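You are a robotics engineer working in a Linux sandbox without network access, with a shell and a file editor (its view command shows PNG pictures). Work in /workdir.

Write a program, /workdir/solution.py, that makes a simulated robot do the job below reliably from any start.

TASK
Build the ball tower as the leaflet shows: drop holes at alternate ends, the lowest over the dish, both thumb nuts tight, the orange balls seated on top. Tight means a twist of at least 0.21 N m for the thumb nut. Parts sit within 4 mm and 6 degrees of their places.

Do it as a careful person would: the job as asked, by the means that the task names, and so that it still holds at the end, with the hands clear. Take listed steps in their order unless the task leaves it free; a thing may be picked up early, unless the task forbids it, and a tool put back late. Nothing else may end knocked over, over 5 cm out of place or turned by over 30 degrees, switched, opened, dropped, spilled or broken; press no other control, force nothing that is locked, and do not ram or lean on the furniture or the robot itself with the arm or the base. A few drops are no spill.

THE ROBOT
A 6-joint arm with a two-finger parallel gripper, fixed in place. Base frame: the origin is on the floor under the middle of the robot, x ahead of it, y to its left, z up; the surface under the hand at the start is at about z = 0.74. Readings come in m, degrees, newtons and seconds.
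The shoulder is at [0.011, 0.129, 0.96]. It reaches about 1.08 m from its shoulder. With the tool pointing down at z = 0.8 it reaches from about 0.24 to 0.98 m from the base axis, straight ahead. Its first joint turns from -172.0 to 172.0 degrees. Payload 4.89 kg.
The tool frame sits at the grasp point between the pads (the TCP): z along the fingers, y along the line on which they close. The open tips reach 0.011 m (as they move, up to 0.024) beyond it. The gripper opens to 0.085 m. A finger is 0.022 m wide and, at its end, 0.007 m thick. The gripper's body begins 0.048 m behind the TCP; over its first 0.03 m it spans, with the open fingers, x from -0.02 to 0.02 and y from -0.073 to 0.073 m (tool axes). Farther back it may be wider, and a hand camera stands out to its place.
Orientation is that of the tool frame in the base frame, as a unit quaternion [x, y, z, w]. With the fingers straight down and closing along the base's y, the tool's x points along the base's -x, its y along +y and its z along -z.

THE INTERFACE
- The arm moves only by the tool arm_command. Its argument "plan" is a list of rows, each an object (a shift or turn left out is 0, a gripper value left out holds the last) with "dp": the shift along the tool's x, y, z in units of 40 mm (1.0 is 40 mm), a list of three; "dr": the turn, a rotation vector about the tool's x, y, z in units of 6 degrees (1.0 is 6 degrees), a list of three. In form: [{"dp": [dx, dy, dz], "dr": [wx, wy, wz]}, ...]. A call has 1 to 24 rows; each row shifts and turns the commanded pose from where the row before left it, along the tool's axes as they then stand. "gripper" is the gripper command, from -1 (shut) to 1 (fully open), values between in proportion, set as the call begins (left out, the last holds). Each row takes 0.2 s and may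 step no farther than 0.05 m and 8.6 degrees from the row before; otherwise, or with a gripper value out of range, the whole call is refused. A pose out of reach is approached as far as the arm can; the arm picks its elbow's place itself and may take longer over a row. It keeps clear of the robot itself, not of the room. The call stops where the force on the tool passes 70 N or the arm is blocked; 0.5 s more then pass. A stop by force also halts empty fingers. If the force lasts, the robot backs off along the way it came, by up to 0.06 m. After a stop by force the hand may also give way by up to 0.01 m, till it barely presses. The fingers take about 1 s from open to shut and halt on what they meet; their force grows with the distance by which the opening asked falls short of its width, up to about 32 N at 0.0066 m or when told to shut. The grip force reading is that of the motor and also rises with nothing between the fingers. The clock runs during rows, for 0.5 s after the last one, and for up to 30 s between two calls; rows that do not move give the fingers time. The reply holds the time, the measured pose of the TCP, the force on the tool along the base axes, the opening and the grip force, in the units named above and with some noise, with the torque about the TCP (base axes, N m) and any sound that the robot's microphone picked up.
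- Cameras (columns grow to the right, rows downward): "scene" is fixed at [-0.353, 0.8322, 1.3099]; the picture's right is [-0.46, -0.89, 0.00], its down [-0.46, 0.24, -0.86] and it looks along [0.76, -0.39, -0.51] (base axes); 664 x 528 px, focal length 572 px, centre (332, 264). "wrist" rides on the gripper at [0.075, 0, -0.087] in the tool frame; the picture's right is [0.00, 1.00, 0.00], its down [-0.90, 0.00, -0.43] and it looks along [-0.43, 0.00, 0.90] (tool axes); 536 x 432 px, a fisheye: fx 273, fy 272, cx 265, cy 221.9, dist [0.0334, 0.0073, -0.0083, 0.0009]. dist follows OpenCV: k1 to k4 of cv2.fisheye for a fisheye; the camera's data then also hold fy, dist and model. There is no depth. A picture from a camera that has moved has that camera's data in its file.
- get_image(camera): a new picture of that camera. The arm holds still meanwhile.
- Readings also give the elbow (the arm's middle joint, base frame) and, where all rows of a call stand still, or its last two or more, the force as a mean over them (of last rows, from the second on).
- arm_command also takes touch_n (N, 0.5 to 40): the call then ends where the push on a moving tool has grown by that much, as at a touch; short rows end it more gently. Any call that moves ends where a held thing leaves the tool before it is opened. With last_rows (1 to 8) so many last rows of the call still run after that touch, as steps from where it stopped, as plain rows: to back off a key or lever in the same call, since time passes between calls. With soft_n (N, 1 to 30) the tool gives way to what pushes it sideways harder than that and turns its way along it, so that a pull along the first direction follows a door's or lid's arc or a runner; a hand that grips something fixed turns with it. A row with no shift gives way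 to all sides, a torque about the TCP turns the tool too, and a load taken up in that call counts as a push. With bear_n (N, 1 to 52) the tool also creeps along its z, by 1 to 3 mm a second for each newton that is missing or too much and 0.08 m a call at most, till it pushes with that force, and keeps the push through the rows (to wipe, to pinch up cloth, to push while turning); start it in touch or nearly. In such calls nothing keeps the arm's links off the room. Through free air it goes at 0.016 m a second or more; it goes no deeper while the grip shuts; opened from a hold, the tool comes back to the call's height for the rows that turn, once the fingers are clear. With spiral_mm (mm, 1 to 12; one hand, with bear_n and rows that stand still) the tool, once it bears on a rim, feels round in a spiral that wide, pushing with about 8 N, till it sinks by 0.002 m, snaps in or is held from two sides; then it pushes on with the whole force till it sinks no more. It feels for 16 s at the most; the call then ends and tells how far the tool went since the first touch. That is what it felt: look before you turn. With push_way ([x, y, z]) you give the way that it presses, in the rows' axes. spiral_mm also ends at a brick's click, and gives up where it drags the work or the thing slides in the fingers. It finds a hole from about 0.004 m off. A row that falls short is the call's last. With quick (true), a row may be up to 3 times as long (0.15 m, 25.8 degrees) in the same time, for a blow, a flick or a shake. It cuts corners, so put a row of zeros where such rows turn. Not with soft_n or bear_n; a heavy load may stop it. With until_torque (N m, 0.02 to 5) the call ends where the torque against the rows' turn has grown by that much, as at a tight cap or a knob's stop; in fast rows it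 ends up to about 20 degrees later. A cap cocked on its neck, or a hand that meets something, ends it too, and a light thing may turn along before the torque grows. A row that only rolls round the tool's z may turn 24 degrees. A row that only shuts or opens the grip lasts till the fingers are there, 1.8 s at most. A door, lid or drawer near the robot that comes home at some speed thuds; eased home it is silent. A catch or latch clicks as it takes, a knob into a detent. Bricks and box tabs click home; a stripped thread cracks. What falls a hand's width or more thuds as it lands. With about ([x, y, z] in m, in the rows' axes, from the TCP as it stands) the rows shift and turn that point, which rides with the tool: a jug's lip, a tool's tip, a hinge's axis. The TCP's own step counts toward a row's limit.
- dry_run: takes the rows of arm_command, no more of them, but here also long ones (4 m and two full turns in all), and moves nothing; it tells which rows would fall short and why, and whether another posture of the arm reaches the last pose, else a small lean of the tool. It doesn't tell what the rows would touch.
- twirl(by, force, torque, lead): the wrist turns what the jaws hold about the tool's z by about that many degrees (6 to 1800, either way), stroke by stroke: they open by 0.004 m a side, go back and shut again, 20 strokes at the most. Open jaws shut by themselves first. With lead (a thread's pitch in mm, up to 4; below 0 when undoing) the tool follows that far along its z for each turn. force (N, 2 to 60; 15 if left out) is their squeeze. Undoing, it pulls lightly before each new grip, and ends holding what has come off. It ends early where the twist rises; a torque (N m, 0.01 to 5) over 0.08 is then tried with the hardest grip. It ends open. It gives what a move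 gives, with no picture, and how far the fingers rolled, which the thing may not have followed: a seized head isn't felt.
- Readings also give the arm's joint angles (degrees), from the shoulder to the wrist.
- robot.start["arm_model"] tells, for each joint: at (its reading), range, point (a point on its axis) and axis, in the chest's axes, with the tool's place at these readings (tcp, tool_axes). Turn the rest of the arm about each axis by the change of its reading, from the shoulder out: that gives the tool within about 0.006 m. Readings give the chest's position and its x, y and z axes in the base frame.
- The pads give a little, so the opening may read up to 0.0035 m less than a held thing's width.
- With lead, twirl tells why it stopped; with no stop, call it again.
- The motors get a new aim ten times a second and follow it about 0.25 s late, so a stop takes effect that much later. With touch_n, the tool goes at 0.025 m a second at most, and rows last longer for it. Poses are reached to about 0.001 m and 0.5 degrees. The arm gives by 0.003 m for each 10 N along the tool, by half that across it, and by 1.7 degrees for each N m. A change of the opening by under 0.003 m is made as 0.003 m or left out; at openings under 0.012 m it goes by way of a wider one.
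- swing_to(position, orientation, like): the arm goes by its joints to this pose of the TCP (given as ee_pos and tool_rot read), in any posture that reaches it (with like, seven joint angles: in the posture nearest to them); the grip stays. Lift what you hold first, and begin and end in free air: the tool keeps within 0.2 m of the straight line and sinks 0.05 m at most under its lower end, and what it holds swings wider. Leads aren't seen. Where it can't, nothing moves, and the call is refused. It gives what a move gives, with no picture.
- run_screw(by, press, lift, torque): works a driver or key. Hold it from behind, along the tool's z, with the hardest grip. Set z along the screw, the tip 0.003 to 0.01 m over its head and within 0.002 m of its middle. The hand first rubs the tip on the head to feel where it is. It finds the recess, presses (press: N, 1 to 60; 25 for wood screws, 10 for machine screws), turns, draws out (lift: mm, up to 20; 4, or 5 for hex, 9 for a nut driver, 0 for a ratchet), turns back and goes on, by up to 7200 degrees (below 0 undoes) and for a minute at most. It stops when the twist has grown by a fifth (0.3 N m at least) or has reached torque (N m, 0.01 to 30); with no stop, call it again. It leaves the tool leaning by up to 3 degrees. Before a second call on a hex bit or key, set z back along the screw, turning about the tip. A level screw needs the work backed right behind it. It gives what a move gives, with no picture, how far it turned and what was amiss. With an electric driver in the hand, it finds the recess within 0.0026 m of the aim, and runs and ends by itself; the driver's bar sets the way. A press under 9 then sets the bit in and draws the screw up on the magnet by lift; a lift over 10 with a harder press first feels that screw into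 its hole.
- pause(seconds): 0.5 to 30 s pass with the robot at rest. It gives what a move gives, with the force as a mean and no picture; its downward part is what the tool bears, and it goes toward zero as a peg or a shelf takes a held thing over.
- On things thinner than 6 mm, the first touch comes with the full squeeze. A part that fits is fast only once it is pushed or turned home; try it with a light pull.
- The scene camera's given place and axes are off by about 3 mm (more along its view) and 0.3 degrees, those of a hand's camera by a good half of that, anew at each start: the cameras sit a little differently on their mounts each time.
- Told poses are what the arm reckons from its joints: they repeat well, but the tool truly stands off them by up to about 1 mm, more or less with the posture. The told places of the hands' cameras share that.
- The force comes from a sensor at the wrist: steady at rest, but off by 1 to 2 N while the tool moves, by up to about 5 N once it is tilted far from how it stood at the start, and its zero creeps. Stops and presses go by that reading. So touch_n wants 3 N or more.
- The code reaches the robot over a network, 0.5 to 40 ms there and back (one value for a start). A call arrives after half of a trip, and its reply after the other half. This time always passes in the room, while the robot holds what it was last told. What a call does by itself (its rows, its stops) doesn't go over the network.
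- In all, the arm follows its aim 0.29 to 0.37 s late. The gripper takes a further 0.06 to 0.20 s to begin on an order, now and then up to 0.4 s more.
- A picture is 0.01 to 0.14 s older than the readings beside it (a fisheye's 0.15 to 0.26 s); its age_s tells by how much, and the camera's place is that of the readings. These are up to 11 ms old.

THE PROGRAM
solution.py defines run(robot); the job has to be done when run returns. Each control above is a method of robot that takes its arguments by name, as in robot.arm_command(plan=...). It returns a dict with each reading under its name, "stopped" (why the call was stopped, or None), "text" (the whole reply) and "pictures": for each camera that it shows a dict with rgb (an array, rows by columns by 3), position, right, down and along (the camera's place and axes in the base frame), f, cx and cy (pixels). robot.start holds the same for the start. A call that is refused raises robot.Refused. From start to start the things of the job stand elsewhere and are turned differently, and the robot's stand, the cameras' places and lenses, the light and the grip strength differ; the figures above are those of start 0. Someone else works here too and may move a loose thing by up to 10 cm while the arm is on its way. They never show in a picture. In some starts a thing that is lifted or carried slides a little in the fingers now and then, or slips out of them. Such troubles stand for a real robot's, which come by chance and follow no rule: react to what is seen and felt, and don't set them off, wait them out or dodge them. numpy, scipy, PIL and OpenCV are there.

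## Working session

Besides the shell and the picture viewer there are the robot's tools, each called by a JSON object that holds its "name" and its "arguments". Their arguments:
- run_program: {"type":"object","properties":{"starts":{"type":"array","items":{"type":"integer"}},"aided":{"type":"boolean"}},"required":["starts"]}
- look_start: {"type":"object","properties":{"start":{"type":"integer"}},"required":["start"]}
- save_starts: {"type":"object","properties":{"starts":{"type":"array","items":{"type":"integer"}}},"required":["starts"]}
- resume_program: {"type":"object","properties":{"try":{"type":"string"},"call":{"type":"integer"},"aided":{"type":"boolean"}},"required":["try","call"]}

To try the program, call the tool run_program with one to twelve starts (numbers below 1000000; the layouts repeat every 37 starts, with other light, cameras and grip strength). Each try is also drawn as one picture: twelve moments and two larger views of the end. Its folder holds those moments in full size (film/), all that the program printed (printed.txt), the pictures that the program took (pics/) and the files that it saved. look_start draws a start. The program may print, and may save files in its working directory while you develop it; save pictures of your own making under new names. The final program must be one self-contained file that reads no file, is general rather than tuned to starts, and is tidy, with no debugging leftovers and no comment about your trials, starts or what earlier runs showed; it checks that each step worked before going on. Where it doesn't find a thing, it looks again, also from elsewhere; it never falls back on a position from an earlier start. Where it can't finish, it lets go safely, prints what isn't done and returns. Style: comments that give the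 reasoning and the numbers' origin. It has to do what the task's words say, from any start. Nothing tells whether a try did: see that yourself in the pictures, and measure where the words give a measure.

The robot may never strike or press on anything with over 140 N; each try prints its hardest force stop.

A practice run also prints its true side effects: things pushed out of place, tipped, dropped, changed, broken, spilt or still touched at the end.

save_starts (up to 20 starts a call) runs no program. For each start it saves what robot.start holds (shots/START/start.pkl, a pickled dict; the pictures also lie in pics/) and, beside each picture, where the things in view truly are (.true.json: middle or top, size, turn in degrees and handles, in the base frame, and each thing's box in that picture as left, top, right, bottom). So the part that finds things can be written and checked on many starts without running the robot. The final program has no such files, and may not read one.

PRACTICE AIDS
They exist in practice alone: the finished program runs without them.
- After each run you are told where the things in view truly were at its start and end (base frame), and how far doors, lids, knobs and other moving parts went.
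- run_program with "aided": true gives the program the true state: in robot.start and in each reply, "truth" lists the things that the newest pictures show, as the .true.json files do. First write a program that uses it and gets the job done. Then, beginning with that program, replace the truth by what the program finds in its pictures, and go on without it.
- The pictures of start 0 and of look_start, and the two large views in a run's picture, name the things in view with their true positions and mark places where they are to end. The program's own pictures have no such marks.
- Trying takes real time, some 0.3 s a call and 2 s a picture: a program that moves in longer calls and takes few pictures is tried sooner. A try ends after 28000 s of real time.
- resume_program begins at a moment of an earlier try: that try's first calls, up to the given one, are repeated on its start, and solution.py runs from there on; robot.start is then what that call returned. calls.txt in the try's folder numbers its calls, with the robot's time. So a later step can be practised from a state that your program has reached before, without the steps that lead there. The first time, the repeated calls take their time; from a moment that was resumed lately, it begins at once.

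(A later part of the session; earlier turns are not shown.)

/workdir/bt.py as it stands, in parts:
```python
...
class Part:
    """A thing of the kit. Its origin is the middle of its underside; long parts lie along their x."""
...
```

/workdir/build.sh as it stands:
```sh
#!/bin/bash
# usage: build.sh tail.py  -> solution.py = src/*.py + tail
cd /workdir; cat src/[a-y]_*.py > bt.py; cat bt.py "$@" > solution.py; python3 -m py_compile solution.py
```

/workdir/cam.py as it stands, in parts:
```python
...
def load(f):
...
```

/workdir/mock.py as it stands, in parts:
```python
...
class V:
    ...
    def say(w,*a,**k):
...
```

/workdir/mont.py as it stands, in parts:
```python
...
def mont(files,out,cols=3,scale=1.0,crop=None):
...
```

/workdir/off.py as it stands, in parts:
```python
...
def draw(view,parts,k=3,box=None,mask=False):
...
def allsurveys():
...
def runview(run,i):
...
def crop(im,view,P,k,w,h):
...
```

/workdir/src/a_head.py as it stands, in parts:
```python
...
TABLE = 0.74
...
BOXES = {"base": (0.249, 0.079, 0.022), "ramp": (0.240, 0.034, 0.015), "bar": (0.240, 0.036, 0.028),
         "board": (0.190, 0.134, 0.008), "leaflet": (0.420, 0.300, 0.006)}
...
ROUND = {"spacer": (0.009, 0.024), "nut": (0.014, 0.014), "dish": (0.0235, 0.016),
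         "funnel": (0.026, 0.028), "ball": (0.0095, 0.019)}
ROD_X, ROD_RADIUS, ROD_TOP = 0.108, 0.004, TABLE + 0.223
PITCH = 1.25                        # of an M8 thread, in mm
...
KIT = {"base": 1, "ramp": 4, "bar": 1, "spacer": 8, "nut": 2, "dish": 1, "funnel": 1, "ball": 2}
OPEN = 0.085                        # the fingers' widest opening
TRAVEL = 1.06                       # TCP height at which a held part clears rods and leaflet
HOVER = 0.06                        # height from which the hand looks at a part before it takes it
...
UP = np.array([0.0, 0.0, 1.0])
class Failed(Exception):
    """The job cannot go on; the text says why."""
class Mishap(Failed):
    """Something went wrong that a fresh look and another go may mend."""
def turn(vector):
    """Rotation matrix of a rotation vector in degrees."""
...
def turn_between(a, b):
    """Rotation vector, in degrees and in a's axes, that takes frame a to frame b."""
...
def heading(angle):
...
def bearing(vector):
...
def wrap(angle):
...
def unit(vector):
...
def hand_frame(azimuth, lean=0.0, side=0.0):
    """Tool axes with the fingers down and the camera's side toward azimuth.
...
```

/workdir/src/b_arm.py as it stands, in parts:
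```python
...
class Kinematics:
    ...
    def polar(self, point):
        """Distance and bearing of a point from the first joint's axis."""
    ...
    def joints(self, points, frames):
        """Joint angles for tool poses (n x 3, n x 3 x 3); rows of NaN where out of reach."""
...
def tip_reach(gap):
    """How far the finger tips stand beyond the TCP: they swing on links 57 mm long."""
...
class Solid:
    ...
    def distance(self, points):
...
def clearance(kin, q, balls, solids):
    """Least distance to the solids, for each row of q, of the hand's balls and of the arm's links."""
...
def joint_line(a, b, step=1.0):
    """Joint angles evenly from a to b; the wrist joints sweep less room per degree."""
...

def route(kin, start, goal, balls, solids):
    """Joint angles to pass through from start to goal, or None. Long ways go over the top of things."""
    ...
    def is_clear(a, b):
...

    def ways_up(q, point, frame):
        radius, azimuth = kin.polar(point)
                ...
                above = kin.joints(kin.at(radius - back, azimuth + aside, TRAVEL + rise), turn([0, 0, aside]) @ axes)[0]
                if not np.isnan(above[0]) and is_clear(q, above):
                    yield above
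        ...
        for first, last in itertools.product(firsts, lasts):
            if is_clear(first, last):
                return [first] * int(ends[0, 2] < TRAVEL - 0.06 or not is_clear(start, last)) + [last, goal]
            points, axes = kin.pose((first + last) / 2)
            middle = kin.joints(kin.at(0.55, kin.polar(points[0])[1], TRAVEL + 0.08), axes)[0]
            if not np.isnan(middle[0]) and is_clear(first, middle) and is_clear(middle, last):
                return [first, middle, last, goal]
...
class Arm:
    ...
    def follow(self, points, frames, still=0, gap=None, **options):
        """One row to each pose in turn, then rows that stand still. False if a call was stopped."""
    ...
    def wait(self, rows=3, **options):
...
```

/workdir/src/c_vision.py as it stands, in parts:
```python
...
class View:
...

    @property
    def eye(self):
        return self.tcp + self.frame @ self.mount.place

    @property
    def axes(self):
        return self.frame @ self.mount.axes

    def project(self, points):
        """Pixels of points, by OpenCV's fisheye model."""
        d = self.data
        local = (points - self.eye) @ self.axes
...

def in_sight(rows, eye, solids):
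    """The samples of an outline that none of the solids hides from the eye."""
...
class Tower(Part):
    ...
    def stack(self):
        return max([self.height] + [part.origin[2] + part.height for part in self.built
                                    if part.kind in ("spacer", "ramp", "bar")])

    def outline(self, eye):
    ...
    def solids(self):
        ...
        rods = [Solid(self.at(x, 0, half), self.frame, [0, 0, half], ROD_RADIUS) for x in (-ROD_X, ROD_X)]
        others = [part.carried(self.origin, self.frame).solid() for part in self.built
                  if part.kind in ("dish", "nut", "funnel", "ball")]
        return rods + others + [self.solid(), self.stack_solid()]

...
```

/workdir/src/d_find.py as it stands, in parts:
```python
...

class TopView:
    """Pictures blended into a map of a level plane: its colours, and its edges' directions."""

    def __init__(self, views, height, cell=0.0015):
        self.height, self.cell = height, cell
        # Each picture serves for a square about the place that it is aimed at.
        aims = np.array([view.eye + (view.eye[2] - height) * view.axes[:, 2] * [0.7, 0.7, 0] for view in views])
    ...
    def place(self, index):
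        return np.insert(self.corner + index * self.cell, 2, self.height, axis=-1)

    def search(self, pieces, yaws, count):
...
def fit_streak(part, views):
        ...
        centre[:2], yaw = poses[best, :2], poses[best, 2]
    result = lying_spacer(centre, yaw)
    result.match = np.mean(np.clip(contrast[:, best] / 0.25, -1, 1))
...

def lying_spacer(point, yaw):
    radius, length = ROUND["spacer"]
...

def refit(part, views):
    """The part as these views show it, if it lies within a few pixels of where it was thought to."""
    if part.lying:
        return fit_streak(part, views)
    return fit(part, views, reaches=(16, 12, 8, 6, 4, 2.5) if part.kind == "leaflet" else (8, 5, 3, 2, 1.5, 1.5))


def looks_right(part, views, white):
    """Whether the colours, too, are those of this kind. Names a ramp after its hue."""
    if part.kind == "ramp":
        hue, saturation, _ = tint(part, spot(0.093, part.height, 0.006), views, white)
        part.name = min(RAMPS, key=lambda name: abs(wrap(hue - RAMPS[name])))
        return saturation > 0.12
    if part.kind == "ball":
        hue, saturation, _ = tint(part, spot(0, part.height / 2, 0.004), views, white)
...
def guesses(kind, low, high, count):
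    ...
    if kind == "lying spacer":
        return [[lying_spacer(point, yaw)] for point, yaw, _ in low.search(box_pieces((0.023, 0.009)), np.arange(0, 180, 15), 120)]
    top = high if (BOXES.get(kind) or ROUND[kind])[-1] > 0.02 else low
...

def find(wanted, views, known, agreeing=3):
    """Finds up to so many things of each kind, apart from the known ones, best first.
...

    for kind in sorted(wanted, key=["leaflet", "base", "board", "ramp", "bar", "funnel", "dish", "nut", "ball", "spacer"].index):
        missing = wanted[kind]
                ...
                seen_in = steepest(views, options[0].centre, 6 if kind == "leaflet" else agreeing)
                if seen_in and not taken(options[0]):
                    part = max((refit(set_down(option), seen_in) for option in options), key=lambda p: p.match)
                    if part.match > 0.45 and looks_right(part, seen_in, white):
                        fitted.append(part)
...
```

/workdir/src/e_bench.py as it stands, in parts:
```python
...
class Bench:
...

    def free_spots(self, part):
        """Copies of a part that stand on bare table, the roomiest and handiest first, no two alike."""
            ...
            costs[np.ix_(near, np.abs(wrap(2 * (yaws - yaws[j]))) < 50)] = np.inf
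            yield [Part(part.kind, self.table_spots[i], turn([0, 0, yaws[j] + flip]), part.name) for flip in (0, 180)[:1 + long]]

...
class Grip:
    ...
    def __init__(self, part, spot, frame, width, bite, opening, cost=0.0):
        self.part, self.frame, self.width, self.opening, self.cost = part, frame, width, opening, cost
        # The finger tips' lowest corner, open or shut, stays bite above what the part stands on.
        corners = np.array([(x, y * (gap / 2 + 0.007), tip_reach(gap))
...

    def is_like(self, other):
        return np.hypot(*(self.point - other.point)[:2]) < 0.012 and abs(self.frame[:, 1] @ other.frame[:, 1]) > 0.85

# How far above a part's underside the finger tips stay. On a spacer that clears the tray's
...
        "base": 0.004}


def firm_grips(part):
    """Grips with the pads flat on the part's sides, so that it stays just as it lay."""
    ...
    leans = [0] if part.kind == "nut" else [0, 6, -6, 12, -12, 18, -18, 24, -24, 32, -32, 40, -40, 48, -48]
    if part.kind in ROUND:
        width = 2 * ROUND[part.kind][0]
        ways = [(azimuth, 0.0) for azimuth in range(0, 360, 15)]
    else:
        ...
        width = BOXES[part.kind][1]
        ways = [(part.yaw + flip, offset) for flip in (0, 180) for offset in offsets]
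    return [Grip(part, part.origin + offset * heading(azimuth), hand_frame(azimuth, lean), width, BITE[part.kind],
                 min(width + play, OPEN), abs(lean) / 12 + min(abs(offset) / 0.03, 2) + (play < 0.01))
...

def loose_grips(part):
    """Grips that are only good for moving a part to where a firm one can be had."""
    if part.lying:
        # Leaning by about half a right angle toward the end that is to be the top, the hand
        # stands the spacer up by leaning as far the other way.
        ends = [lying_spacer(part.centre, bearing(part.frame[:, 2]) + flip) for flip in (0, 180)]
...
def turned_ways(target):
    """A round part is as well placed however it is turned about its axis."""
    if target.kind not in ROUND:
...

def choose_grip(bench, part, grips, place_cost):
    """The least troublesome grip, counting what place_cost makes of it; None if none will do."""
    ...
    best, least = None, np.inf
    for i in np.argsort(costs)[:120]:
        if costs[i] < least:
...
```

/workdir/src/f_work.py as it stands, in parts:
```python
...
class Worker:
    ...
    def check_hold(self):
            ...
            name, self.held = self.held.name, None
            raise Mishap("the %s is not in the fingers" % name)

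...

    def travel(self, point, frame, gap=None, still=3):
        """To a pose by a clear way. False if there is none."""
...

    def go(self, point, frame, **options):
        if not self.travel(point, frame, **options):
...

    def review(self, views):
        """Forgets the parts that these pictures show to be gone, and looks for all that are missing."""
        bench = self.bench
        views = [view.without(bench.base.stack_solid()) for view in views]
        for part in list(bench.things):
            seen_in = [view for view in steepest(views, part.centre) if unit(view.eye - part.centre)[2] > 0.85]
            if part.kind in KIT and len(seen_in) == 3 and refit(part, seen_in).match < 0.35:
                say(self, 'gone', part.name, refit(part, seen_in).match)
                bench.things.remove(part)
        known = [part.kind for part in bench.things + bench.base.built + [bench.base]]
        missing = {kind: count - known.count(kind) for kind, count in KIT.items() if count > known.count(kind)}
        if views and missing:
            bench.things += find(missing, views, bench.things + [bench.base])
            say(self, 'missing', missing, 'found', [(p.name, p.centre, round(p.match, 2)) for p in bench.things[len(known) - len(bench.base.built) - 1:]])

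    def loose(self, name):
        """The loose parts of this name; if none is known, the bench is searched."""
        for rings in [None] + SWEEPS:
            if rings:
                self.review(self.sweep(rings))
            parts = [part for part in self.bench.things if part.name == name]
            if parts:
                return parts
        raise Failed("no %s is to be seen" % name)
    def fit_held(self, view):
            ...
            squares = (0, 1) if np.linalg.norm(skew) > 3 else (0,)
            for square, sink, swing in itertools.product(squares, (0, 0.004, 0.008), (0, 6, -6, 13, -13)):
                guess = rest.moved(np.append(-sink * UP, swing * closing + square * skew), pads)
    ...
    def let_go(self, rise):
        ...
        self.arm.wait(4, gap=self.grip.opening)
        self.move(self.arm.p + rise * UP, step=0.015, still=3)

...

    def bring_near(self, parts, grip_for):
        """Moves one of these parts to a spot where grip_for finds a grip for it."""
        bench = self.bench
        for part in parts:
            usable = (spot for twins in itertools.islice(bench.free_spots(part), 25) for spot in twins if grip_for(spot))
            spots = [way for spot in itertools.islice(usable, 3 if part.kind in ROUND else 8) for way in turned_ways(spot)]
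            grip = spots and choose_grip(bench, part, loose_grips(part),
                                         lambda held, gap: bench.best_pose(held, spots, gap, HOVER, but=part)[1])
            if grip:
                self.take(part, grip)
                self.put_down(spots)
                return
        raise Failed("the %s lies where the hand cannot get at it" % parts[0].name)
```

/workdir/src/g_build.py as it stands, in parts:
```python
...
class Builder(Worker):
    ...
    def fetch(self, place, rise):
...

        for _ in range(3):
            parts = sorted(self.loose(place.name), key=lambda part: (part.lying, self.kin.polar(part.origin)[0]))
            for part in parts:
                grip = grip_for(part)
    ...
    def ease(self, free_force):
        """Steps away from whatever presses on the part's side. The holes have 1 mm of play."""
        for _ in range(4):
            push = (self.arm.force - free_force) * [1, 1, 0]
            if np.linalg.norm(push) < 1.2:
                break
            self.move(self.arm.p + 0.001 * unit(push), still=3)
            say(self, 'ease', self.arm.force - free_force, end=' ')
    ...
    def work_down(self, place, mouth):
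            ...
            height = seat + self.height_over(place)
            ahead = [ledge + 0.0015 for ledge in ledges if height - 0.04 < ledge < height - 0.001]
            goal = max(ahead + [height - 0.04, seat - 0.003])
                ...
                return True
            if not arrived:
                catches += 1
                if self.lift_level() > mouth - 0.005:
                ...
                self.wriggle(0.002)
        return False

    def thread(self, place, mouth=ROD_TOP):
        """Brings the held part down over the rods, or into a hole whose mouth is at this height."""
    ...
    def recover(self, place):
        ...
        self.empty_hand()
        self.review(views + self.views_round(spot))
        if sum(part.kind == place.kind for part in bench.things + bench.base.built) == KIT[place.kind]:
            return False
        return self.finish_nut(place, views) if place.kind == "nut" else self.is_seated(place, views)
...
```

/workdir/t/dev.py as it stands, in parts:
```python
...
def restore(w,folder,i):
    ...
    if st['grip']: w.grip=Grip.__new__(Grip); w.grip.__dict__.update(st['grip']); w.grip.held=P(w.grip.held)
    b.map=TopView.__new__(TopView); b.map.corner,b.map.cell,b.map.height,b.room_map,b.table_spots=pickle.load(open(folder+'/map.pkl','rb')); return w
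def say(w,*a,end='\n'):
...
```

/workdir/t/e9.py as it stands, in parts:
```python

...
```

View /workdir/v/a.png

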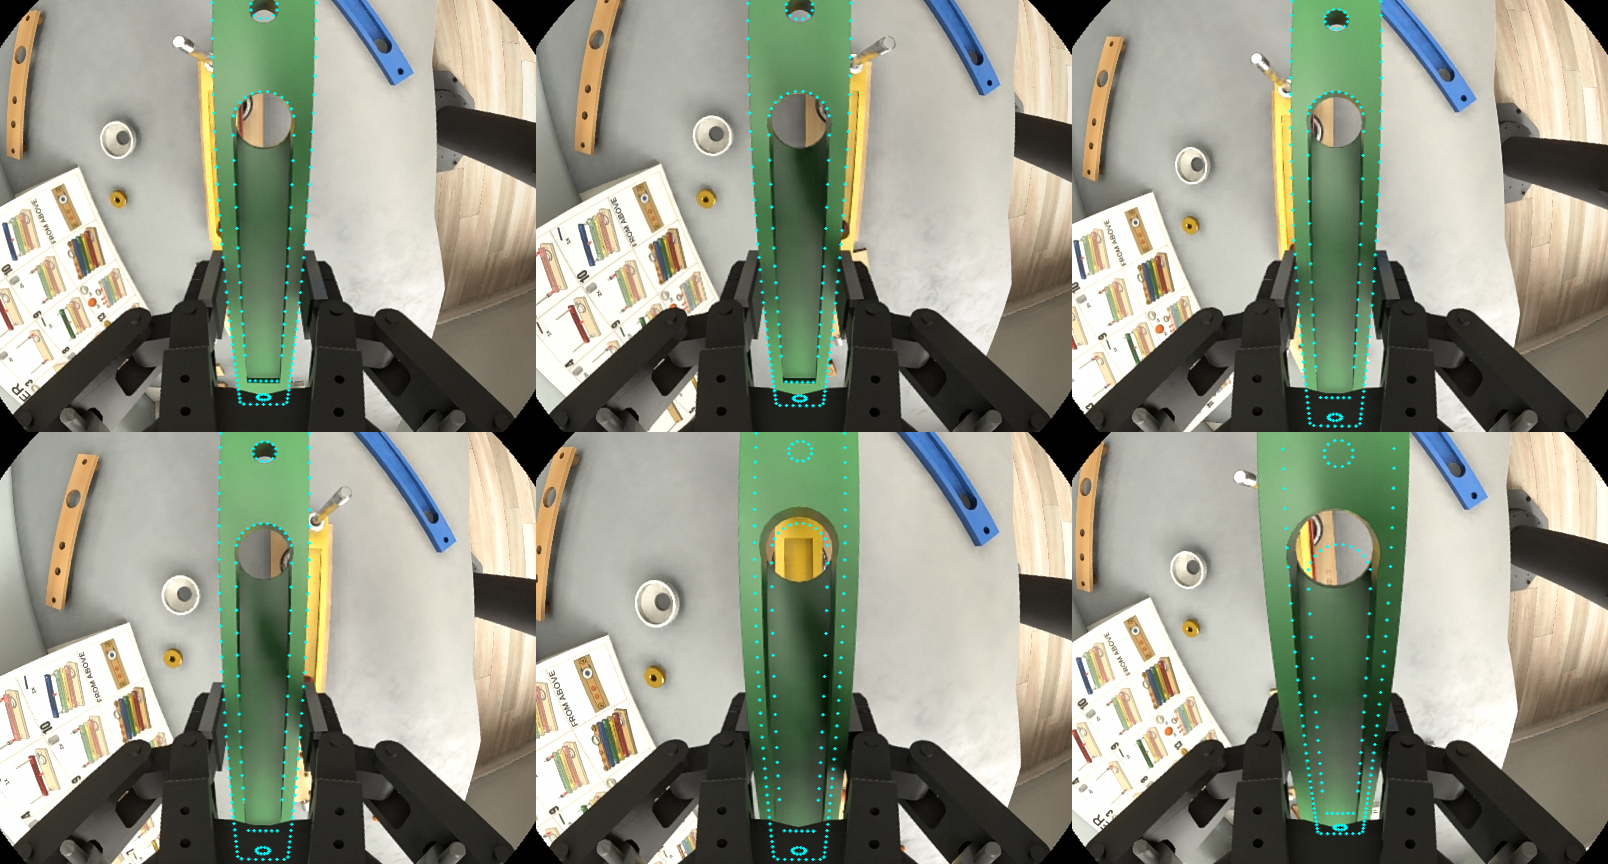

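```bash
cd /workdir; ls runs/032*/ | head -30 | paste - - - - - -; cat > /tmp/a3.py <<'E'
import sys; sys.path.insert(0,'/workdir')
from off import *
ims=[]
best={}
for run in ('037_start1','037_start6','037_start7','037_start11','036_start9','036_start5','036_start16'):
  n=len(glob.glob(f'runs/{run}/view*.pkl'))
  for i in range(17,n):
    pic,p,F,gap,st=pickle.load(open(f'runs/{run}/view%03d.pkl'%i,'rb'))
    eye=np.array(pic['position']); ax=np.array(pic['along'])
    for d in st['things']:
        if d[0] in('funnel','dish','nut','bar'):
            s=eye-d[1]; r=np.linalg.norm(s)
            if s[2]/r<0.72 and -s@ax/r>0.72: best.setdefault(d[0],[]).append((r,run,i,d))
for k,L in best.items():
    for r,run,i,d in sorted(L,key=lambda x:x[0])[:3]:
        v=runview(run,i); p=Part(*d); kk=5 if k!='bar' else 2; ims.append(crop(draw(v,[],kk),v,p.centre,kk,400,300)); print(k,round(r,2),run,i)
mont(ims,'v/a.png',3)
E
python3 /tmp/a3.py
```

```text
calls.txt	film	film.png	map.pkl	pics	printed.txt
solution.py	view000.pkl	view001.pkl	view002.pkl	view003.pkl	view004.pkl
view005.pkl					
bar 0.29 037_start7 100
bar 0.29 037_start7 101
bar 0.3 036_start5 38
funnel 0.26 037_start7 112
funnel 0.26 036_start16 122
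funnel 0.26 037_start7 111
nut 0.21 036_start16 70
nut 0.21 036_start16 71
nut 0.24 037_start11 94
dish 0.51 036_start16 17
dish 0.55 036_start16 20
dish 0.56 036_start16 21
```

View /workdir/v/a.png

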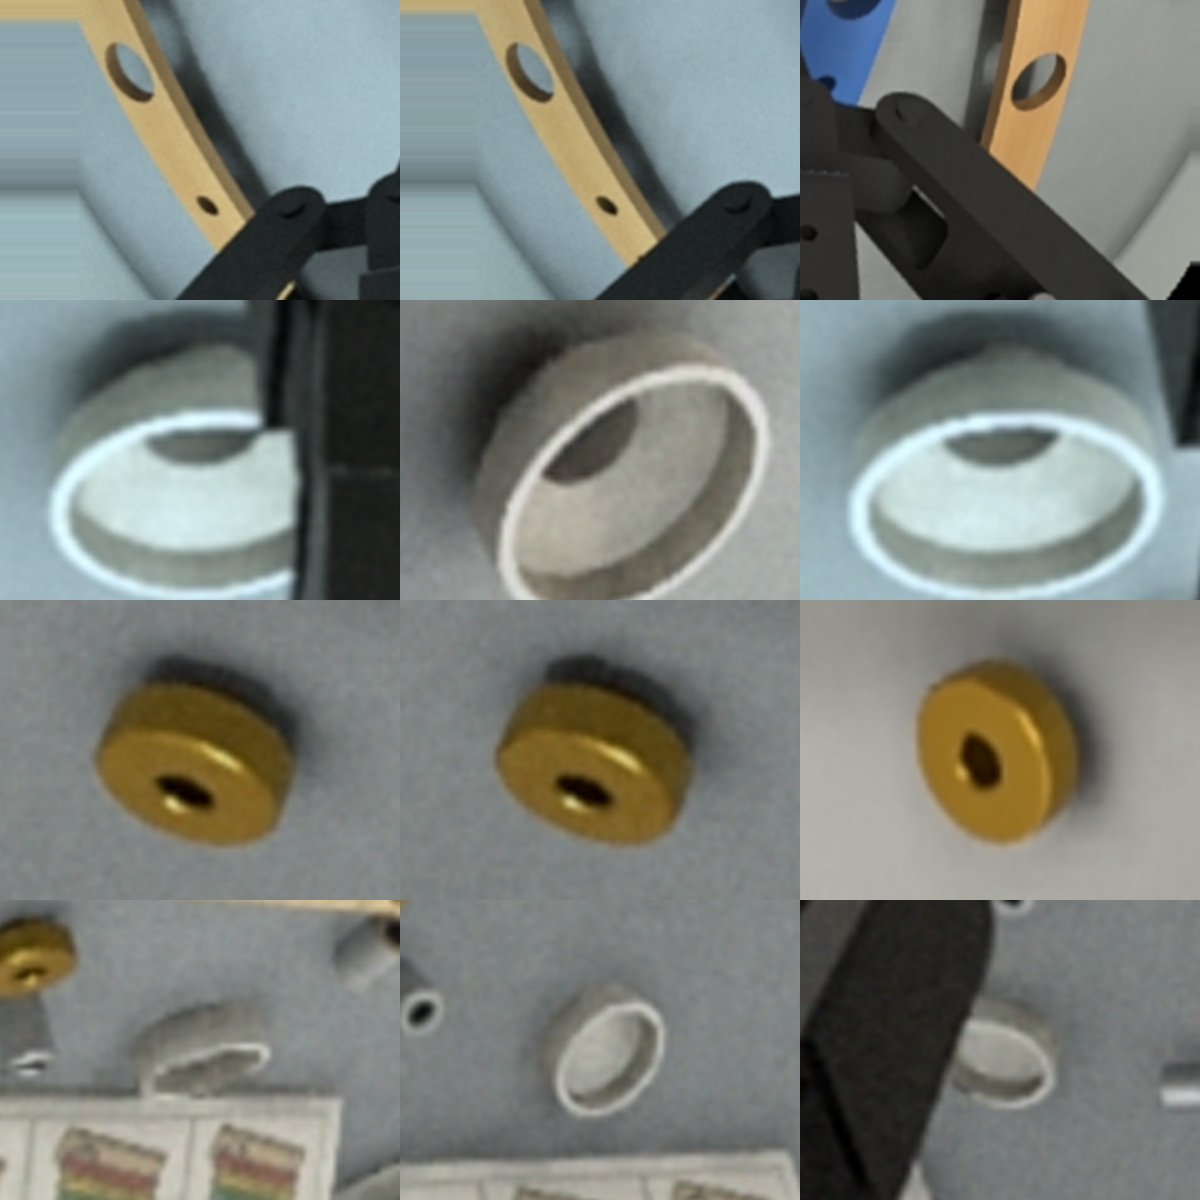

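```bash
cd /workdir; cp -r src src_037; python3 - <<'E'
def sub(p,*pairs):
    s=open(p).read()
    for a,b in pairs:
        if isinstance(a,tuple):
            i=s.index(a[0]); j=s.index(a[1],i) if a[1] else len(s); s=s[:i]+b+s[j:]
        else:
            assert s.count(a)==1,(p,a,s.count(a)); s=s.replace(a,b)
    open(p,'w').write(s)
open('sub.py','w').write('''def sub(p,*pairs):
    s=open(p).read()
    for a,b in pairs:
        if isinstance(a,tuple):
            i=s.index(a[0]); j=s.index(a[1],i) if a[1] else len(s); s=s[:i]+b+s[j:]
        else:
            assert s.count(a)==1,(p,a,s.count(a)); s=s.replace(a,b)
    open(p,'w').write(s)
''')
sub('src/a_head.py',('''ROD_X, ROD_RADIUS''','''# The corners (radius, height) of round things' outer profiles, from the bottom up.
PROFILES = {"spacer": [(0.009, 0), (0.009, 0.024)], "dish": [(0.0235, 0), (0.0235, 0.016)],
            "nut": [(0.007, 0), (0.007, 0.004), (0.014, 0.004), (0.014, 0.014)],
            "funnel": [(0.013, 0), (0.013, 0.008), (0.026, 0.018), (0.026, 0.028)], "ball": [(0, 0), (0, 0.019)]}
ROD_X, ROD_RADIUS'''))
sub('src/b_arm.py',
(('def route(kin','    def ways_up'),'''def is_clear(kin, path, balls, solids, ends):
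    """Whether a path of joint angles keeps off the solids. It may be a piece of the way between two ends."""
    end_gaps = np.minimum(*clearance(kin, ends, balls, solids))
    away = np.linalg.norm(kin.pose(path)[0][:, None] - kin.pose(ends)[0], axis=2)
    # Moving, the arm lags and strays; near the two ends it is slow and may be as close as there.
    wanted = np.minimum(0.02, np.min(np.minimum(end_gaps, 0.012) - 0.004 + 0.08 * away, 1))
    return np.all(np.minimum(*clearance(kin, path, balls, solids)) > wanted)


def level_paths(kin, p0, frame0, p1, frame1):
    """Joint angles along a straight line on which the hand turns about the upright, one way round or the other."""
    short = wrap(bearing(frame1[:, 1]) - bearing(frame0[:, 1]))
    rest = turn_between(turn(short * UP) @ frame0, frame1)
    for swing in (short, short - np.copysign(360, short)):
        t = np.linspace(0, 1, int(max(np.linalg.norm(p1 - p0) / 0.008, abs(swing) / 3, np.linalg.norm(rest) / 3)) + 2)[:, None]
        path = kin.joints(p0 + t * (p1 - p0), turn(t * swing * UP) @ frame0 @ turn(t * rest))
        if not np.isnan(path).any() and np.abs(np.diff(path, axis=0)).max() < 12:
            yield path


def route(kin, start, goal, balls, solids):
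    """Joint angles to pass through from start to goal, or None. Long ways go over the top of things."""
    ends, frames = kin.pose([start, goal])

    def is_free(a, b):
        return is_clear(kin, joint_line(a, b), balls, solids, np.array([start, goal]))

    if (np.hypot(*(ends[0] - ends[1])[:2]) < 0.05 or ends[:, 2].min() > TRAVEL - 0.06) and is_free(start, goal):
        return [goal]

'''),
('and is_clear(q, above)','and is_free(q, above)'),('if is_clear(first, last)','if is_free(first, last)'),
('not is_clear(start, last)','not is_free(start, last)'),('is_clear(first, middle) and is_clear(middle, last)','is_free(first, middle) and is_free(middle, last)'))

sub('src/c_vision.py',
('''    @property
    def lying(self):
        return self.frame[2, 2] < 0.7
''','''    @property
    def lying(self):
        return self.frame[2, 2] < 0.85

    @property
    def floor(self):
        """The height of its lowest point."""
        if self.kind in ROUND:
            return self.origin[2] + min(z * self.frame[2, 2] - r * np.hypot(*self.frame[2, :2]) for r, z in PROFILES[self.kind])
        return self.centre[2] - np.abs(self.frame[2]) @ BOXES[self.kind] / 2
'''),
('def in_sight(rows','''def resting(kind, point, yaw=0.0, tilt=0.0, floor=TABLE, name=None):
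    """A part with its middle over a point. A round one is tilted toward yaw, a long one about its length."""
    part = Part(kind, 0 * UP, turn([0, 0, yaw]) @ turn([0, tilt, 0] if kind in ROUND else [tilt, 0, 0]), name)
    part.origin = np.append(point[:2] - part.centre[:2], floor - part.floor)
    return part


def in_sight(rows'''),
('''        return max([self.height] + [part.origin[2] + part.height for part in self.built
                                    if part.kind in ("spacer", "ramp", "bar")])
''','''        return max([self.height] + [part.origin[2] + part.height for part in self.built if part.kind in BOXES])

    def parts(self):
        return [part.carried(self.origin, self.frame) for part in self.built]
'''),
(('        others = [part.carried(self.origin','        return rods + others'),'''        others = [part.solid() for part in self.parts() if part.kind == "dish" or part.centre[2] > TABLE + self.stack]
'''))

sub('src/d_find.py',
('''class TopView:
    """Pictures blended into a map of a level plane: its colours, and its edges' directions."""

    def __init__(self, views, height, cell=0.0015):
        self.height, self.cell = height, cell
''','''def floor_under(points, supports):
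    """The height that a thing over these points rests at: the table's, or the top of a flat support."""
    floor = np.full(points.shape[:-1], TABLE)
    for support in supports:
        over = np.all(np.abs((points - support.origin) @ support.frame)[..., :2] < np.array(BOXES[support.kind][:2]) / 2, -1)
        floor = np.maximum(floor, over * (support.origin[2] + support.height))
    return floor


class TopView:
    """Pictures blended into a map of what is at one height over table and supports: colours, and edges' directions."""

    def __init__(self, views, height, cell=0.0015, supports=()):
        self.height, self.cell, self.supports = height, cell, supports
'''),
('''        return np.insert(self.corner + index * self.cell, 2, self.height, axis=-1)
''','''        points = np.insert(self.corner + index * self.cell, 2, self.height, axis=-1)
        points[..., 2] += floor_under(points, self.supports) - TABLE
        return points
'''),
('result = lying_spacer(centre, yaw)','result = resting("spacer", centre, yaw, 90, part.floor)'),
(('def lying_spacer','def looks_right'),'''def refit(part, views):
    """The part as these views show it, if it lies within a few pixels of where it was thought to."""
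    if part.lying:
        return fit_streak(part, views)
    flat = fit(part, views, reaches=(16, 12, 8, 6, 4, 2.5) if part.kind == "leaflet" else (8, 5, 3, 2, 1.5, 1.5))
    return flat


'''),
('[[lying_spacer(point, yaw)] for','[[resting("spacer", point, yaw, 90)] for'),
(('def find(wanted','    for kind in sorted(wanted'),'''def find(wanted, views, known, agreeing=3, supports=()):
    """Finds up to so many things of each kind, apart from the known ones, best first.

    A find has to match in that many views at once, which rules out the leaflet's drawings.
    Round things are looked for on the table, on the parts' tray and on the supports.
    """
    low, high = (TopView(views, TABLE + height, supports=supports) for height in (0.012, 0.025))
    white, found = low.table_colour(), []

    def taken(part):
        return any(other.solid().distance(part.centre) < 0.004 or part.kind == "ramp" and other.name == part.name
                   for other in known + found if other.kind != "board")

    def set_down(part):
        if part.kind in ROUND:
            trays = [other for other in known + found if other.kind == "board"]
            rise = floor_under(part.centre, [*supports, *trays]) - TABLE
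            # A ball lies in one of the tray's holes.
            part.origin[2] += rise - 0.0022 * (part.kind == "ball" and rise > 0)
        return part

'''),
('''                if seen_in and not taken(options[0]):
                    part = max((refit(set_down(option), seen_in) for option in options), key=lambda p: p.match)''',
'''                options = [set_down(option) for option in options]
                if seen_in and not taken(options[0]):
                    part = max((refit(option, seen_in) for option in options), key=lambda p: p.match)'''))

sub('src/e_bench.py',
(('    def free_spots','        long = '),'''    def free_spots(self, part, tilt=0.0):
        """Copies of a part that rest on bare table, the roomiest and handiest first, no two alike."""
'''),
('yield [Part(part.kind, self.table_spots[i], turn([0, 0, yaws[j] + flip]), part.name) for flip in (0, 180)[:1 + long]]',
 'yield [resting(part.kind, self.table_spots[i], yaws[j] + flip, tilt, name=part.name) for flip in (0, 180)[:1 + long]]'),
(('        # The finger tips\' lowest corner, open','    def is_like'),'''        # The finger tips reach 5 mm past the spot, but their lowest corner, open or shut,
        # stays bite above what the part rests on.
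        corners = np.array([(x, y * (gap / 2 + 0.007), tip_reach(gap))
                            for x in (-0.011, 0.011) for y in (-1, 1) for gap in (width, opening)])
        self.point = spot - (tip_reach(width) - 0.005) * frame[:, 2]
        self.point[2] = max(self.point[2], (part.floor if part.lying else spot[2]) + bite - np.min(corners @ frame[2]))
        self.held = part.in_tool(self.point, frame)
        self.spot = (spot - part.origin) @ part.frame + (0 if part.lying else part.height - 0.005) * UP   # between the pads

'''),
(('# How far above a part','def firm_grips'),'''# How far above a part's underside the finger tips stay. On a spacer that clears the tray's
# pegs; on funnel and ball it clears the top bar once they are seated.
BITE = {"spacer": 0.012, "nut": 0.002, "dish": 0.003, "funnel": 0.013, "ball": 0.0045, "ramp": 0.002, "bar": 0.012,
        "base": 0.004}


'''),
(('    return [Grip(part, part.origin + offset','def loose_grips'),'''    # The deeper a spacer sits in the fingers, the farther it may slide in them.
    bites = [BITE[part.kind]] + [0.003] * (part.kind == "spacer" and part.floor < TABLE + 0.002)
    return [Grip(part, part.origin + offset * unit(heading(azimuth) @ part.frame[:, 0] * part.frame[:, 0]),
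                 hand_frame(azimuth, lean), width, bite, min(width + play, OPEN),
                 abs(lean) / 12 + min(abs(offset) / 0.03, 2) + (play < 0.01) + bite / 0.01)
            for azimuth, offset in ways for lean in leans for play in (0.016, 0.007) for bite in bites]


def lying_grips(part):
    """Grips on a round part that is not upright. Leaning by about half a right angle toward
    the end that is to be the top, the hand stands it up by leaning as far the other way."""
    (radius, height), yaw = ROUND[part.kind], bearing(part.frame[:, 2])
    ends = [part] + [resting("spacer", part.centre, yaw + 180, 90, part.floor)] * (part.kind == "spacer")
    grips = [Grip(end, end.at(0, 0, height - min(0.01, radius)), hand_frame(bearing(end.frame[:, 2]) + flip, lean),
                  2 * radius, 0.0015, 2 * radius + play, abs(abs(lean + 7) - 45) / 20 + (play < 0.01))
             for end in ends for flip in (0, 180) for play in (0.016, 0.007)
             for lean in (-65, -58, -52, -45, -38, -20, 0, 12, 25, 32, 38, 45, 52)]
    # One that has rolled up against something can still be taken by its ends.
    return grips + [Grip(part, part.centre + offset * part.frame[:, 1], hand_frame(yaw + flip, lean), height, 0.0015,
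                         height + 0.012, 2 + abs(offset) / 0.005 + abs(lean) / 20)
                    for flip in (90, -90) for lean in (0, 20, -20, 40, -40) for offset in (0, 0.005, -0.005, 0.009, -0.009)]


'''),
(('        # Leaning by about half a right angle toward the end that is to be the top, the hand\n        # stands the spacer','    if part.kind in ROUND:\n        width = 2 * ROUND[part.kind][0]\n        return'),'''        return lying_grips(part)
'''),
(('    """A round part is as well placed','def choose_grip'),'''    """A round part is as well placed however it is turned about the upright."""
    if target.kind not in ROUND:
        return [target]
    return [target.moved(np.array([0, 0, 0, 0, 0, yaw])) for yaw in range(0, 360, 15)]


'''),
('np.argsort(costs)[:120]','np.argsort(costs)[:250]'))

sub('src/f_work.py',
(('    def travel(self','    def go(self'),'''    def follow(self, path, **options):
        if not self.arm.through(path, **options):
            why = self.arm.stopped
            self.arm.wait(2)
            self.check_hold()
            raise Mishap("the arm was " + why)

    def carry_low(self, point, frame):
        """Carries the held part just above the things on the table, to a pose or to a roomy place near it.

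        Should it slip out there, it lands gently and the right way up.
        """
        arm, bench = self.arm, self.bench
        balls, solids = self.bulk(arm.gap), bench.solids()
        middle, length = frame @ self.held.centre, frame @ self.held.frame[:, 0] * (self.held.kind in BOXES)
        spots = np.vstack([bench.table_spots - middle, arm.p]) * [1, 1, 0] + arm.p[2] * UP
        under = spots + middle + np.linspace(-0.11, 0.11, 5)[:, None, None] * length
        costs = (np.linalg.norm((spots - point)[:, :2], axis=1) + 0.2 * np.linalg.norm(spots - arm.p, axis=1)
                 + 2 * np.maximum(0, 0.04 - bench.margin(under, solids).min(0))
                 + 3 * np.maximum(0, 0.08 - bench.margin(under, [bench.base.solid()]).min(0)))
        goals = [point] * int(point[2] < TRAVEL - 0.15)
        while len(goals) < 25 and costs.min() < costs[-1] - 0.02:
            goals.append(spots[np.argmin(costs)])
            costs[:-1][np.linalg.norm(spots[:-1] - goals[-1], axis=1) < 0.035] = np.inf
        for goal in goals:
            for path in level_paths(self.kin, arm.p, arm.frame, goal, frame):
                # The clutter's height is not known for sure, so the way does not lead over it.
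                points, frames = self.kin.pose(path)
                centres = points[:, None] + np.einsum("nij,mj->nmi", frames, balls[:, :3])
                room = np.min(bench.room(centres) - balls[:, 3] + np.maximum(0, centres[..., 2] - TABLE - 0.1), 1)
                if room.min() >= min(0, room[0]) and is_clear(self.kin, path, balls, solids, path[[0, -1]]):
                    say(self, 'low', round(1000 * np.linalg.norm(goal - arm.p)), round(1000 * np.hypot(*(goal - point)[:2])), end=' ')
                    return self.follow(path, step=0.021 if self.held.kind == "ball" else 0.042)

    def travel(self, point, frame, gap=None, still=3):
        """To a pose by a clear way. False if there is none."""
        arm, goal = self.arm, self.kin.joints(point, frame)[0]
        if np.isnan(goal[0]):
            return False
        if self.held and arm.p[2] < TRAVEL - 0.15:
            self.carry_low(point, frame)
        stops = route(self.kin, arm.q, goal, self.bulk(max(gap or 0, arm.gap)), self.bench.solids())
        if stops is None:
            return False
        for q in stops:
            if q is goal or np.abs(q - goal).max() > 1 and np.abs(q - arm.q).max() > 1:
                self.follow(joint_line(arm.q, q), still=still * (q is goal), gap=gap)
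        self.check_hold()
        return True

'''),
('''            raise Mishap("the %s is not in the fingers" % name)''','''            say(self, 'LOST at', self.arm.p, end=' ')
            raise Mishap("the %s is not in the fingers" % name)'''),
(('    def review(self','    def loose(self'),'''    def review(self, views):
        """Forgets the parts that these pictures show to be gone, and looks for all that are missing."""
        bench, base = self.bench, self.bench.base
        past_tower = [view.without(base.stack_solid()) for view in views]
        for part in list(bench.things):
            seen_in = [view for view in steepest(past_tower, part.centre) if unit(view.eye - part.centre)[2] > 0.85]
            if part.kind in KIT and len(seen_in) == 3 and refit(part, seen_in).match < 0.35:
                say(self, 'gone', part.name, refit(part, seen_in).match)
                bench.things.remove(part)
        # What is not on the table may have fallen onto the base or onto another part.
        for on_top in (False, True) if views else ():
            known = bench.things + base.parts() + [base]
            kinds = [part.kind for part in known]
            missing = {kind: count - kinds.count(kind) for kind, count in KIT.items()
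                       if count > kinds.count(kind) and (kind in ROUND or not on_top)}
            if missing:
                supports = [part for part in known if on_top and part.kind in KIT and part.kind in BOXES and not part.lying]
                found = find(missing, views if on_top else past_tower, known, supports=supports)
                # One on a rod is not loose.
                bench.things += [part for part in found if min(rod.distance(part.centre) for rod in base.solids()[:2]) > 0]
                say(self, 'missing', missing, 'found', [(p.name, p.centre * 1000, int(p.lying), round(p.match, 2)) for p in found])

'''),
('itertools.product(squares, (0, 0.004, 0.008), (0, 6, -6, 13, -13))','itertools.product(squares, (0, 0.004, 0.008, 0.013, -0.006, -0.013), (0, 6, -6, 13, -13, 21, -21))'),
('''        self.move(self.arm.p + rise * UP, step=0.015, still=3)''','''        closing = self.arm.frame[:, 1]
        self.move(self.arm.p + rise * (UP - closing[2] * closing), step=0.015, still=3)'''),
(('    def bring_near',None),'''    def bring_near(self, parts, grip_for):
        """Stands one of these parts on a spot where grip_for finds a grip for it.

        A lying one that is too hemmed in for that is first laid on a roomier spot.
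        """
        bench = self.bench
        for tilt, part in itertools.product((0, 90), parts):
            if tilt and not part.lying:
                continue
            usable = (spot for twins in itertools.islice(bench.free_spots(part, tilt), 25) for spot in twins if tilt or grip_for(spot))
            spots = [way for spot in itertools.islice(usable, 3 if part.kind in ROUND else 8) for way in turned_ways(spot)]
            grip = spots and choose_grip(bench, part, loose_grips(part),
                                         lambda held, gap: bench.best_pose(held, spots, gap, HOVER, but=part)[1])
            if grip:
                self.take(part, grip)
                self.put_down(spots)
                return
        raise Failed("the %s lies where the hand cannot get at it" % parts[0].name)
'''))

sub('src/g_build.py',
('''        for _ in range(3):
            parts = sorted(self.loose(place.name), key=lambda part: (part.lying, self.kin.polar(part.origin)[0]))
''','''        for _ in range(4):
            parts = sorted(self.loose(place.name), key=lambda part: (part.lying, self.kin.polar(part.origin)[0]))
            # One that has fallen onto the tower would be built in under the next level.
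            parts = [part for part in parts if floor_under(part.centre, [bench.base]) > TABLE] or parts
'''),
(('            if not arrived:\n                catches += 1','        return False\n\n    def thread'),'''            if arrived and np.hypot(*(arm.force - free_force)[:2]) > 1.2:
                self.ease(free_force)
                line = arm.p
            # Under more than a light load the rods only sway along with a wriggle.
            for _ in range(2 if ahead and arrived else 0):
                if (arm.force - free_force)[2] < 4:
                    self.wriggle(0.002)
            if not arrived or (arm.force - free_force)[2] > 4:
                catches += 1
                if self.lift_level() > mouth - 0.005:
                    if mouth in ledges:
                        break
                    ledges.append(mouth)
                self.ease(free_force)
                line, frame = arm.p, arm.frame
'''),
('ahead = [ledge + 0.0015 for','ahead = [ledge + 0.002 for'),
('''        self.review(views + self.views_round(spot))
''','''        self.review(views + self.views_round(spot))
        bench.things = [part for part in bench.things if np.linalg.norm(part.origin - self.target(place).origin) > 0.004]
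'''))
sub('t/dev.py',('b.map=TopView.__new__(TopView);','b.map=TopView.__new__(TopView); b.map.supports=();'))
E
./build.sh t/dev.py t/e9.py; cat mock.py | head -60
```

```text
"""Planning only: an ideal robot and ideal eyes, on saved surveys."""
import sys,time,off,bt
from off import *
class Refused(Exception): pass
class Fake:
    Refused=Refused
    def __init__(s,st):
        s.start=st; s.kin=Kinematics(st); s.p=np.array(st['ee_pos']); s.F=Rotation.from_quat(st['tool_rot']).as_matrix(); s.gap=.085; s.t=0; s.w=None; s.worst=(1,1); s.n=0; s.q=None; s.notes=[]
    def reply(s,stopped=None):
        q=s.q if s.q is not None else s.kin.joints(s.p,s.F)[0]; s.n+=1
        return {'ee_pos':s.p.copy(),'tool_rot':Rotation.from_matrix(s.F).as_quat(),'joint angles':np.insert(q,2,0),'finger_gap':max(s.gap,s.w.grip.width) if s.w.grip else s.gap,'stopped':stopped,'contact_force':[0,0,0],'torque':[0,0,0],'time_s':s.t,'fingers rolled':1080,'grasp_force':0}
    def arm_command(s,plan,gripper=None,**k):
        if gripper is not None: s.gap=(gripper+1)/2*.085
        Q=[]
        for r in plan:
            dp=np.array(r.get('dp',[0,0,0]))*.04; dr=np.array(r.get('dr',[0,0,0]))*6
            if np.linalg.norm(dp)>.05 or np.linalg.norm(dr)>8.6: s.notes.append('REFUSED')
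            s.p=s.p+s.F@dp; s.F=s.F@turn(dr); s.t+=.2; q=s.kin.joints(s.p,s.F)[0]
            if np.isnan(q[0]): s.notes.append('short@'+s.w.now)
            else: s.q=q; Q.append(q)
        s.t+=.5
        if Q:
            h,a=clearance(s.kin,np.array(Q),hand_balls(max(s.gap,s.w.grip.width if s.w.grip else 0)),s.w.bench.base.solids()[:2]+[p.solid() for p in s.w.bench.things if p.kind=='leaflet'])
            if min(h.min(),a.min())<.002: s.notes.append('near %.0f/%.0f@%s'%(h.min()*1000,a.min()*1000,s.w.now))
        return s.reply()
    def twirl(s,**k): s.t+=150; s.p=s.p-.007*UP; return s.reply('the torque asked for')
class V:
    def without(s,p): return s
    glare=None
def same(part,*a,**k):
    r=part.moved(np.zeros(6)); r.match=1; return r
def play(s,verbose=False):
    Vs,F=survey_data(s); st=pickle.load(open(f'shots/{s%37}/start.pkl','rb')); r=Fake(st); w=Builder(r); r.w=w; w.now='start'
    w.bench.base=Tower([p for p in F if p.kind=='base'][0]); w.bench.things=[p for p in F if p.kind!='base']; w.bench.note_clutter(Vs)
    def look():
        v=V(); v.tcp,v.frame=w.arm.p,w.arm.frame; return v
    w.look=look; w.find_base=lambda: w.views_of_base(); keep=bt.fit,bt.refit,bt.find; bt.fit=bt.refit=same; bt.find=lambda *a,**k:[]
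    def say(w,*a,**k):
        if a[0] in('base','\nMISHAP'): r.notes.append(' '.join(map(str,a)))
    bt.say=say
    take=w.take; add=w.add
    def t(part,grip):
        z=grip.frame[:,2]; lean=np.degrees(np.arcsin(grip.frame[2,0])); side=np.degrees(np.arcsin(grip.frame[2,1]))
        if verbose or abs(lean)>20 or abs(side)>1 or part.lying: r.notes.append('%s%s(%.0f,%.0f%s)'%(part.name[:4],'L'*int(part.lying),lean,side,'W'*(grip.width<.01)))
        take(part,grip)
    def a(place): w.now=place.name[:4]; add(place)
    pd=w.put_down
    def p(*a): r.notes.append('down'); pd(*a)
    w.take,w.add,w.put_down=t,a,p; t0=time.time(); w.arm.line([*w.arm.p[:2],TRAVEL])
    try: w.build(); res='ok'
    except Failed as e: res='FAILED '+str(e)
    finally: bt.fit,bt.refit,bt.find=keep
    notes=[n for i,n in enumerate(r.notes) if n not in r.notes[max(0,i-1):i]]
    print(s,'L%d'%(s%37),res,'%.0fs cpu%.0f'%(r.t,time.time()-t0),*notes,flush=True); return w
if __name__=='__main__':
    for s in (map(int,sys.argv[1:]) if sys.argv[1:] else sorted(allsurveys(),key=lambda s:s%37)): play(s)
```

```bash
cd /workdir; python3 - <<'E'
from sub import sub
sub('src/e_bench.py',
('ways = [(part.yaw + flip, offset) for flip in (0, 180) for offset in offsets]','ways = [(part.yaw + flip, sign * offset) for flip, sign in ((0, 1), (180, -1)) for offset in offsets]'),
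('''part.origin + offset * unit(heading(azimuth) @ part.frame[:, 0] * part.frame[:, 0]),
                 hand_frame(azimuth, lean), width, bite, min(width + play, OPEN),''','''part.at(offset, 0, 0), hand_frame(azimuth, lean), width, bite, min(width + play, OPEN),'''))
sub('src/d_find.py',
('''    flat = fit(part, views, reaches=(16, 12, 8, 6, 4, 2.5) if part.kind == "leaflet" else (8, 5, 3, 2, 1.5, 1.5))
    return flat
''','''    return fit(part, views, reaches=(16, 12, 8, 6, 4, 2.5) if part.kind == "leaflet" else (8, 5, 3, 2, 1.5, 1.5))


def fit_propped(part, views):
    """Fits a long part that may have come to lie across others."""
    scales = np.diag([0.02, 0.02, 0.006, 2.0, 3.0, 10.0])
    freedom = np.hstack([scales[:, :3] @ part.frame.T, scales[:, 3:] @ part.frame.T])
    return max((fit(part.moved(np.append(rise * UP, pitch * part.frame[:, 1])), views, freedom, (8, 5, 3, 2, 1.5, 1.5))
                for rise, pitch in ((0.015, 0), (0.009, 4), (0.009, -4), (0.019, 9), (0.019, -9))), key=lambda part: part.match)
'''),
('''                    if part.match > 0.45 and looks_right''','''                    if kind in ("ramp", "bar") and agreeing > 1 and part.match < 0.65:
                        propped = max((fit_propped(option, seen_in) for option in options), key=lambda p: p.match)
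                        part = propped if propped.match > max(part.match + 0.1, 0.6) else part
                    if part.match > 0.45 and looks_right'''))
sub('mock.py',("        if a[0] in('base'","        if a[0]=='low': r.low.append(a[1:])\n        if a[0] in('base'"),("r.w=w;","r.w=w; r.low=[];"),
 ("(r.t,time.time()-t0),","(r.t,time.time()-t0),'low %d mean %d rest %d max %d'%(len(r.low),*np.mean(r.low,0),np.max(r.low,0)[1]),"))
E
./build.sh t/dev.py t/e9.py; timeout 560 python3 mock.py 2>&1 | cut -c1-220
```

```text
Traceback (most recent call last):
  File "/workdir/mock.py", line 57, in <module>
    for s in (map(int,sys.argv[1:]) if sys.argv[1:] else sorted(allsurveys(),key=lambda s:s%37)): play(s)
                                                                                                  ~~~~^^^
  File "/workdir/mock.py", line 51, in play
    try: w.build(); res='ok'
         ~~~~~~~^^
  File "/workdir/bt.py", line 1862, in build
    self.build_in(place)
    ~~~~~~~~~~~~~^^^^^^^
  File "/workdir/bt.py", line 1847, in build_in
    self.add(place)
    ~~~~~~~~^^^^^^^
  File "/workdir/mock.py", line 47, in a
    def a(place): w.now=place.name[:4]; add(place)
                                        ~~~^^^^^^^
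  File "/workdir/bt.py", line 1773, in add
    {"spacer": self.add_threaded, "ramp": self.add_threaded, "bar": self.add_threaded,
    ~~~~~~~~~~~~~~~~~~~~~~~~~~~~~~~~~~~~~~~~~~~~~~~~~~~~~~~~~~~~~~~~~~~~~~~~~~~~~~~~~~
  File "/workdir/bt.py", line 1694, in add_threaded
    self.thread(self.fetch(place, rise))
                ~~~~~~~~~~^^^^^^^^^^^^^
  File "/workdir/bt.py", line 1566, in fetch
    grip = grip_for(part)
  File "/workdir/bt.py", line 1559, in grip_for
    return choose_grip(bench, part, firm_grips(part), lambda held, gap: bench.best_pose(held, targets, gap, rise)[1])
                                    ~~~~~~~~~~^^^^^^
  File "/workdir/bt.py", line 1154, in firm_grips
    bites = [BITE[part.kind]] + [0.003] * (part.kind == "spacer" and part.floor < TABLE + 0.002)
                                ~~~~~~~~^~~~~~~~~~~~~~~~~~~~~~~~~~~~~~~~~~~~~~~~~~~~~~~~~~~~~~~~
TypeError: can't multiply sequence by non-int of type 'numpy.bool'
```

```bash
cd /workdir; python3 - <<'E'
from sub import sub
sub('src/e_bench.py',('[0.003] * (part.kind','[0.003] * int(part.kind'))
sub('src/c_vision.py',('return self.frame[2, 2] < 0.85','return bool(self.frame[2, 2] < 0.85)'))
E
./build.sh t/dev.py t/e9.py; (timeout 570 python3 mock.py 0 38 39 3 40 41 5 43 44 8 9 47 48 2>&1 | cut -c1-220 > /tmp/m1 &  timeout 570 python3 mock.py 12 13 52 16 57 58 59 60 61 30 2>&1 | cut -c1-220 > /tmp/m2; wait); cat /tmp/m1 /tmp/m2; python3 -c "
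import off; print(sorted(off.allsurveys()))"
```

```text
0 L0 ok 1074s cpu9 low 11 mean 198 rest 126 max 180 spacL(45,0) down
38 L1 ok 1089s cpu10 low 19 mean 244 rest 134 max 188 bar(0,-20) down
39 L2 ok 1043s cpu7 low 18 mean 199 rest 147 max 248 near -3/56@spac near 1/75@spac down
Traceback (most recent call last):
  File "/workdir/mock.py", line 57, in <module>
    for s in (map(int,sys.argv[1:]) if sys.argv[1:] else sorted(allsurveys(),key=lambda s:s%37)): play(s)
                                                                                                  ~~~~^^^
  File "/workdir/mock.py", line 33, in play
    Vs,F=survey_data(s); st=pickle.load(open(f'shots/{s%37}/start.pkl','rb')); r=Fake(st); w=Builder(r); r.w=w; r.low=[]; w.now='start'
         ~~~~~~~~~~~^^^
  File "/workdir/off.py", line 85, in survey_data
    f=allsurveys()[s]; V,mount=rawviews(f); m,F=found(f); mount.set(m); return [v for v in V if v.tag in 'sb'],F
      ~~~~~~~~~~~~^^^
KeyError: 3
12 L12 ok 1114s cpu11 low 18 mean 276 rest 126 max 170 base [-43.62  -5.77  -0.     0.     0.     0.  ] 0.007711630617800357 0.8621657297749402 base 0.0 [0. 0. 0.] bar(0,20) down
13 L13 ok 1052s cpu9 low 19 mean 206 rest 124 max 195 nut(24,0) down
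52 L15 ok 1086s cpu9 low 19 mean 234 rest 123 max 194 bar(15,19) down nut(24,0) down
16 L16 ok 1199s cpu11 low 18 mean 228 rest 120 max 194 base [-33.54 -28.48  -0.     0.     0.     0.  ] 0.01697056274847714 0.8564813093940951 base 0.0 [0. 0. 0.] spacL(-32,0) down blue(0,36W) down bar(0,20) down
57 L20 ok 1068s cpu9 low 21 mean 230 rest 127 max 238 bar(-32,0) down
58 L21 ok 1103s cpu10 low 20 mean 220 rest 119 max 181 bar(-30,21) down
59 L22 ok 1109s cpu10 low 18 mean 215 rest 126 max 168 yell(-15,12W) down
60 L23 ok 1153s cpu11 low 18 mean 229 rest 146 max 257 yell(0,8) down spac(24,0) bar(45,22) down funn(-48,0)
61 L24 ok 1055s cpu9 low 16 mean 235 rest 147 max 186 red(15,4) down
30 L30 ok 1090s cpu10 low 17 mean 220 rest 131 max 198 yell(0,24W) down
[0, 5, 8, 9, 12, 13, 16, 30, 38, 39, 40, 41, 43, 44, 47, 48, 52, 57, 58, 59, 60, 61]
```

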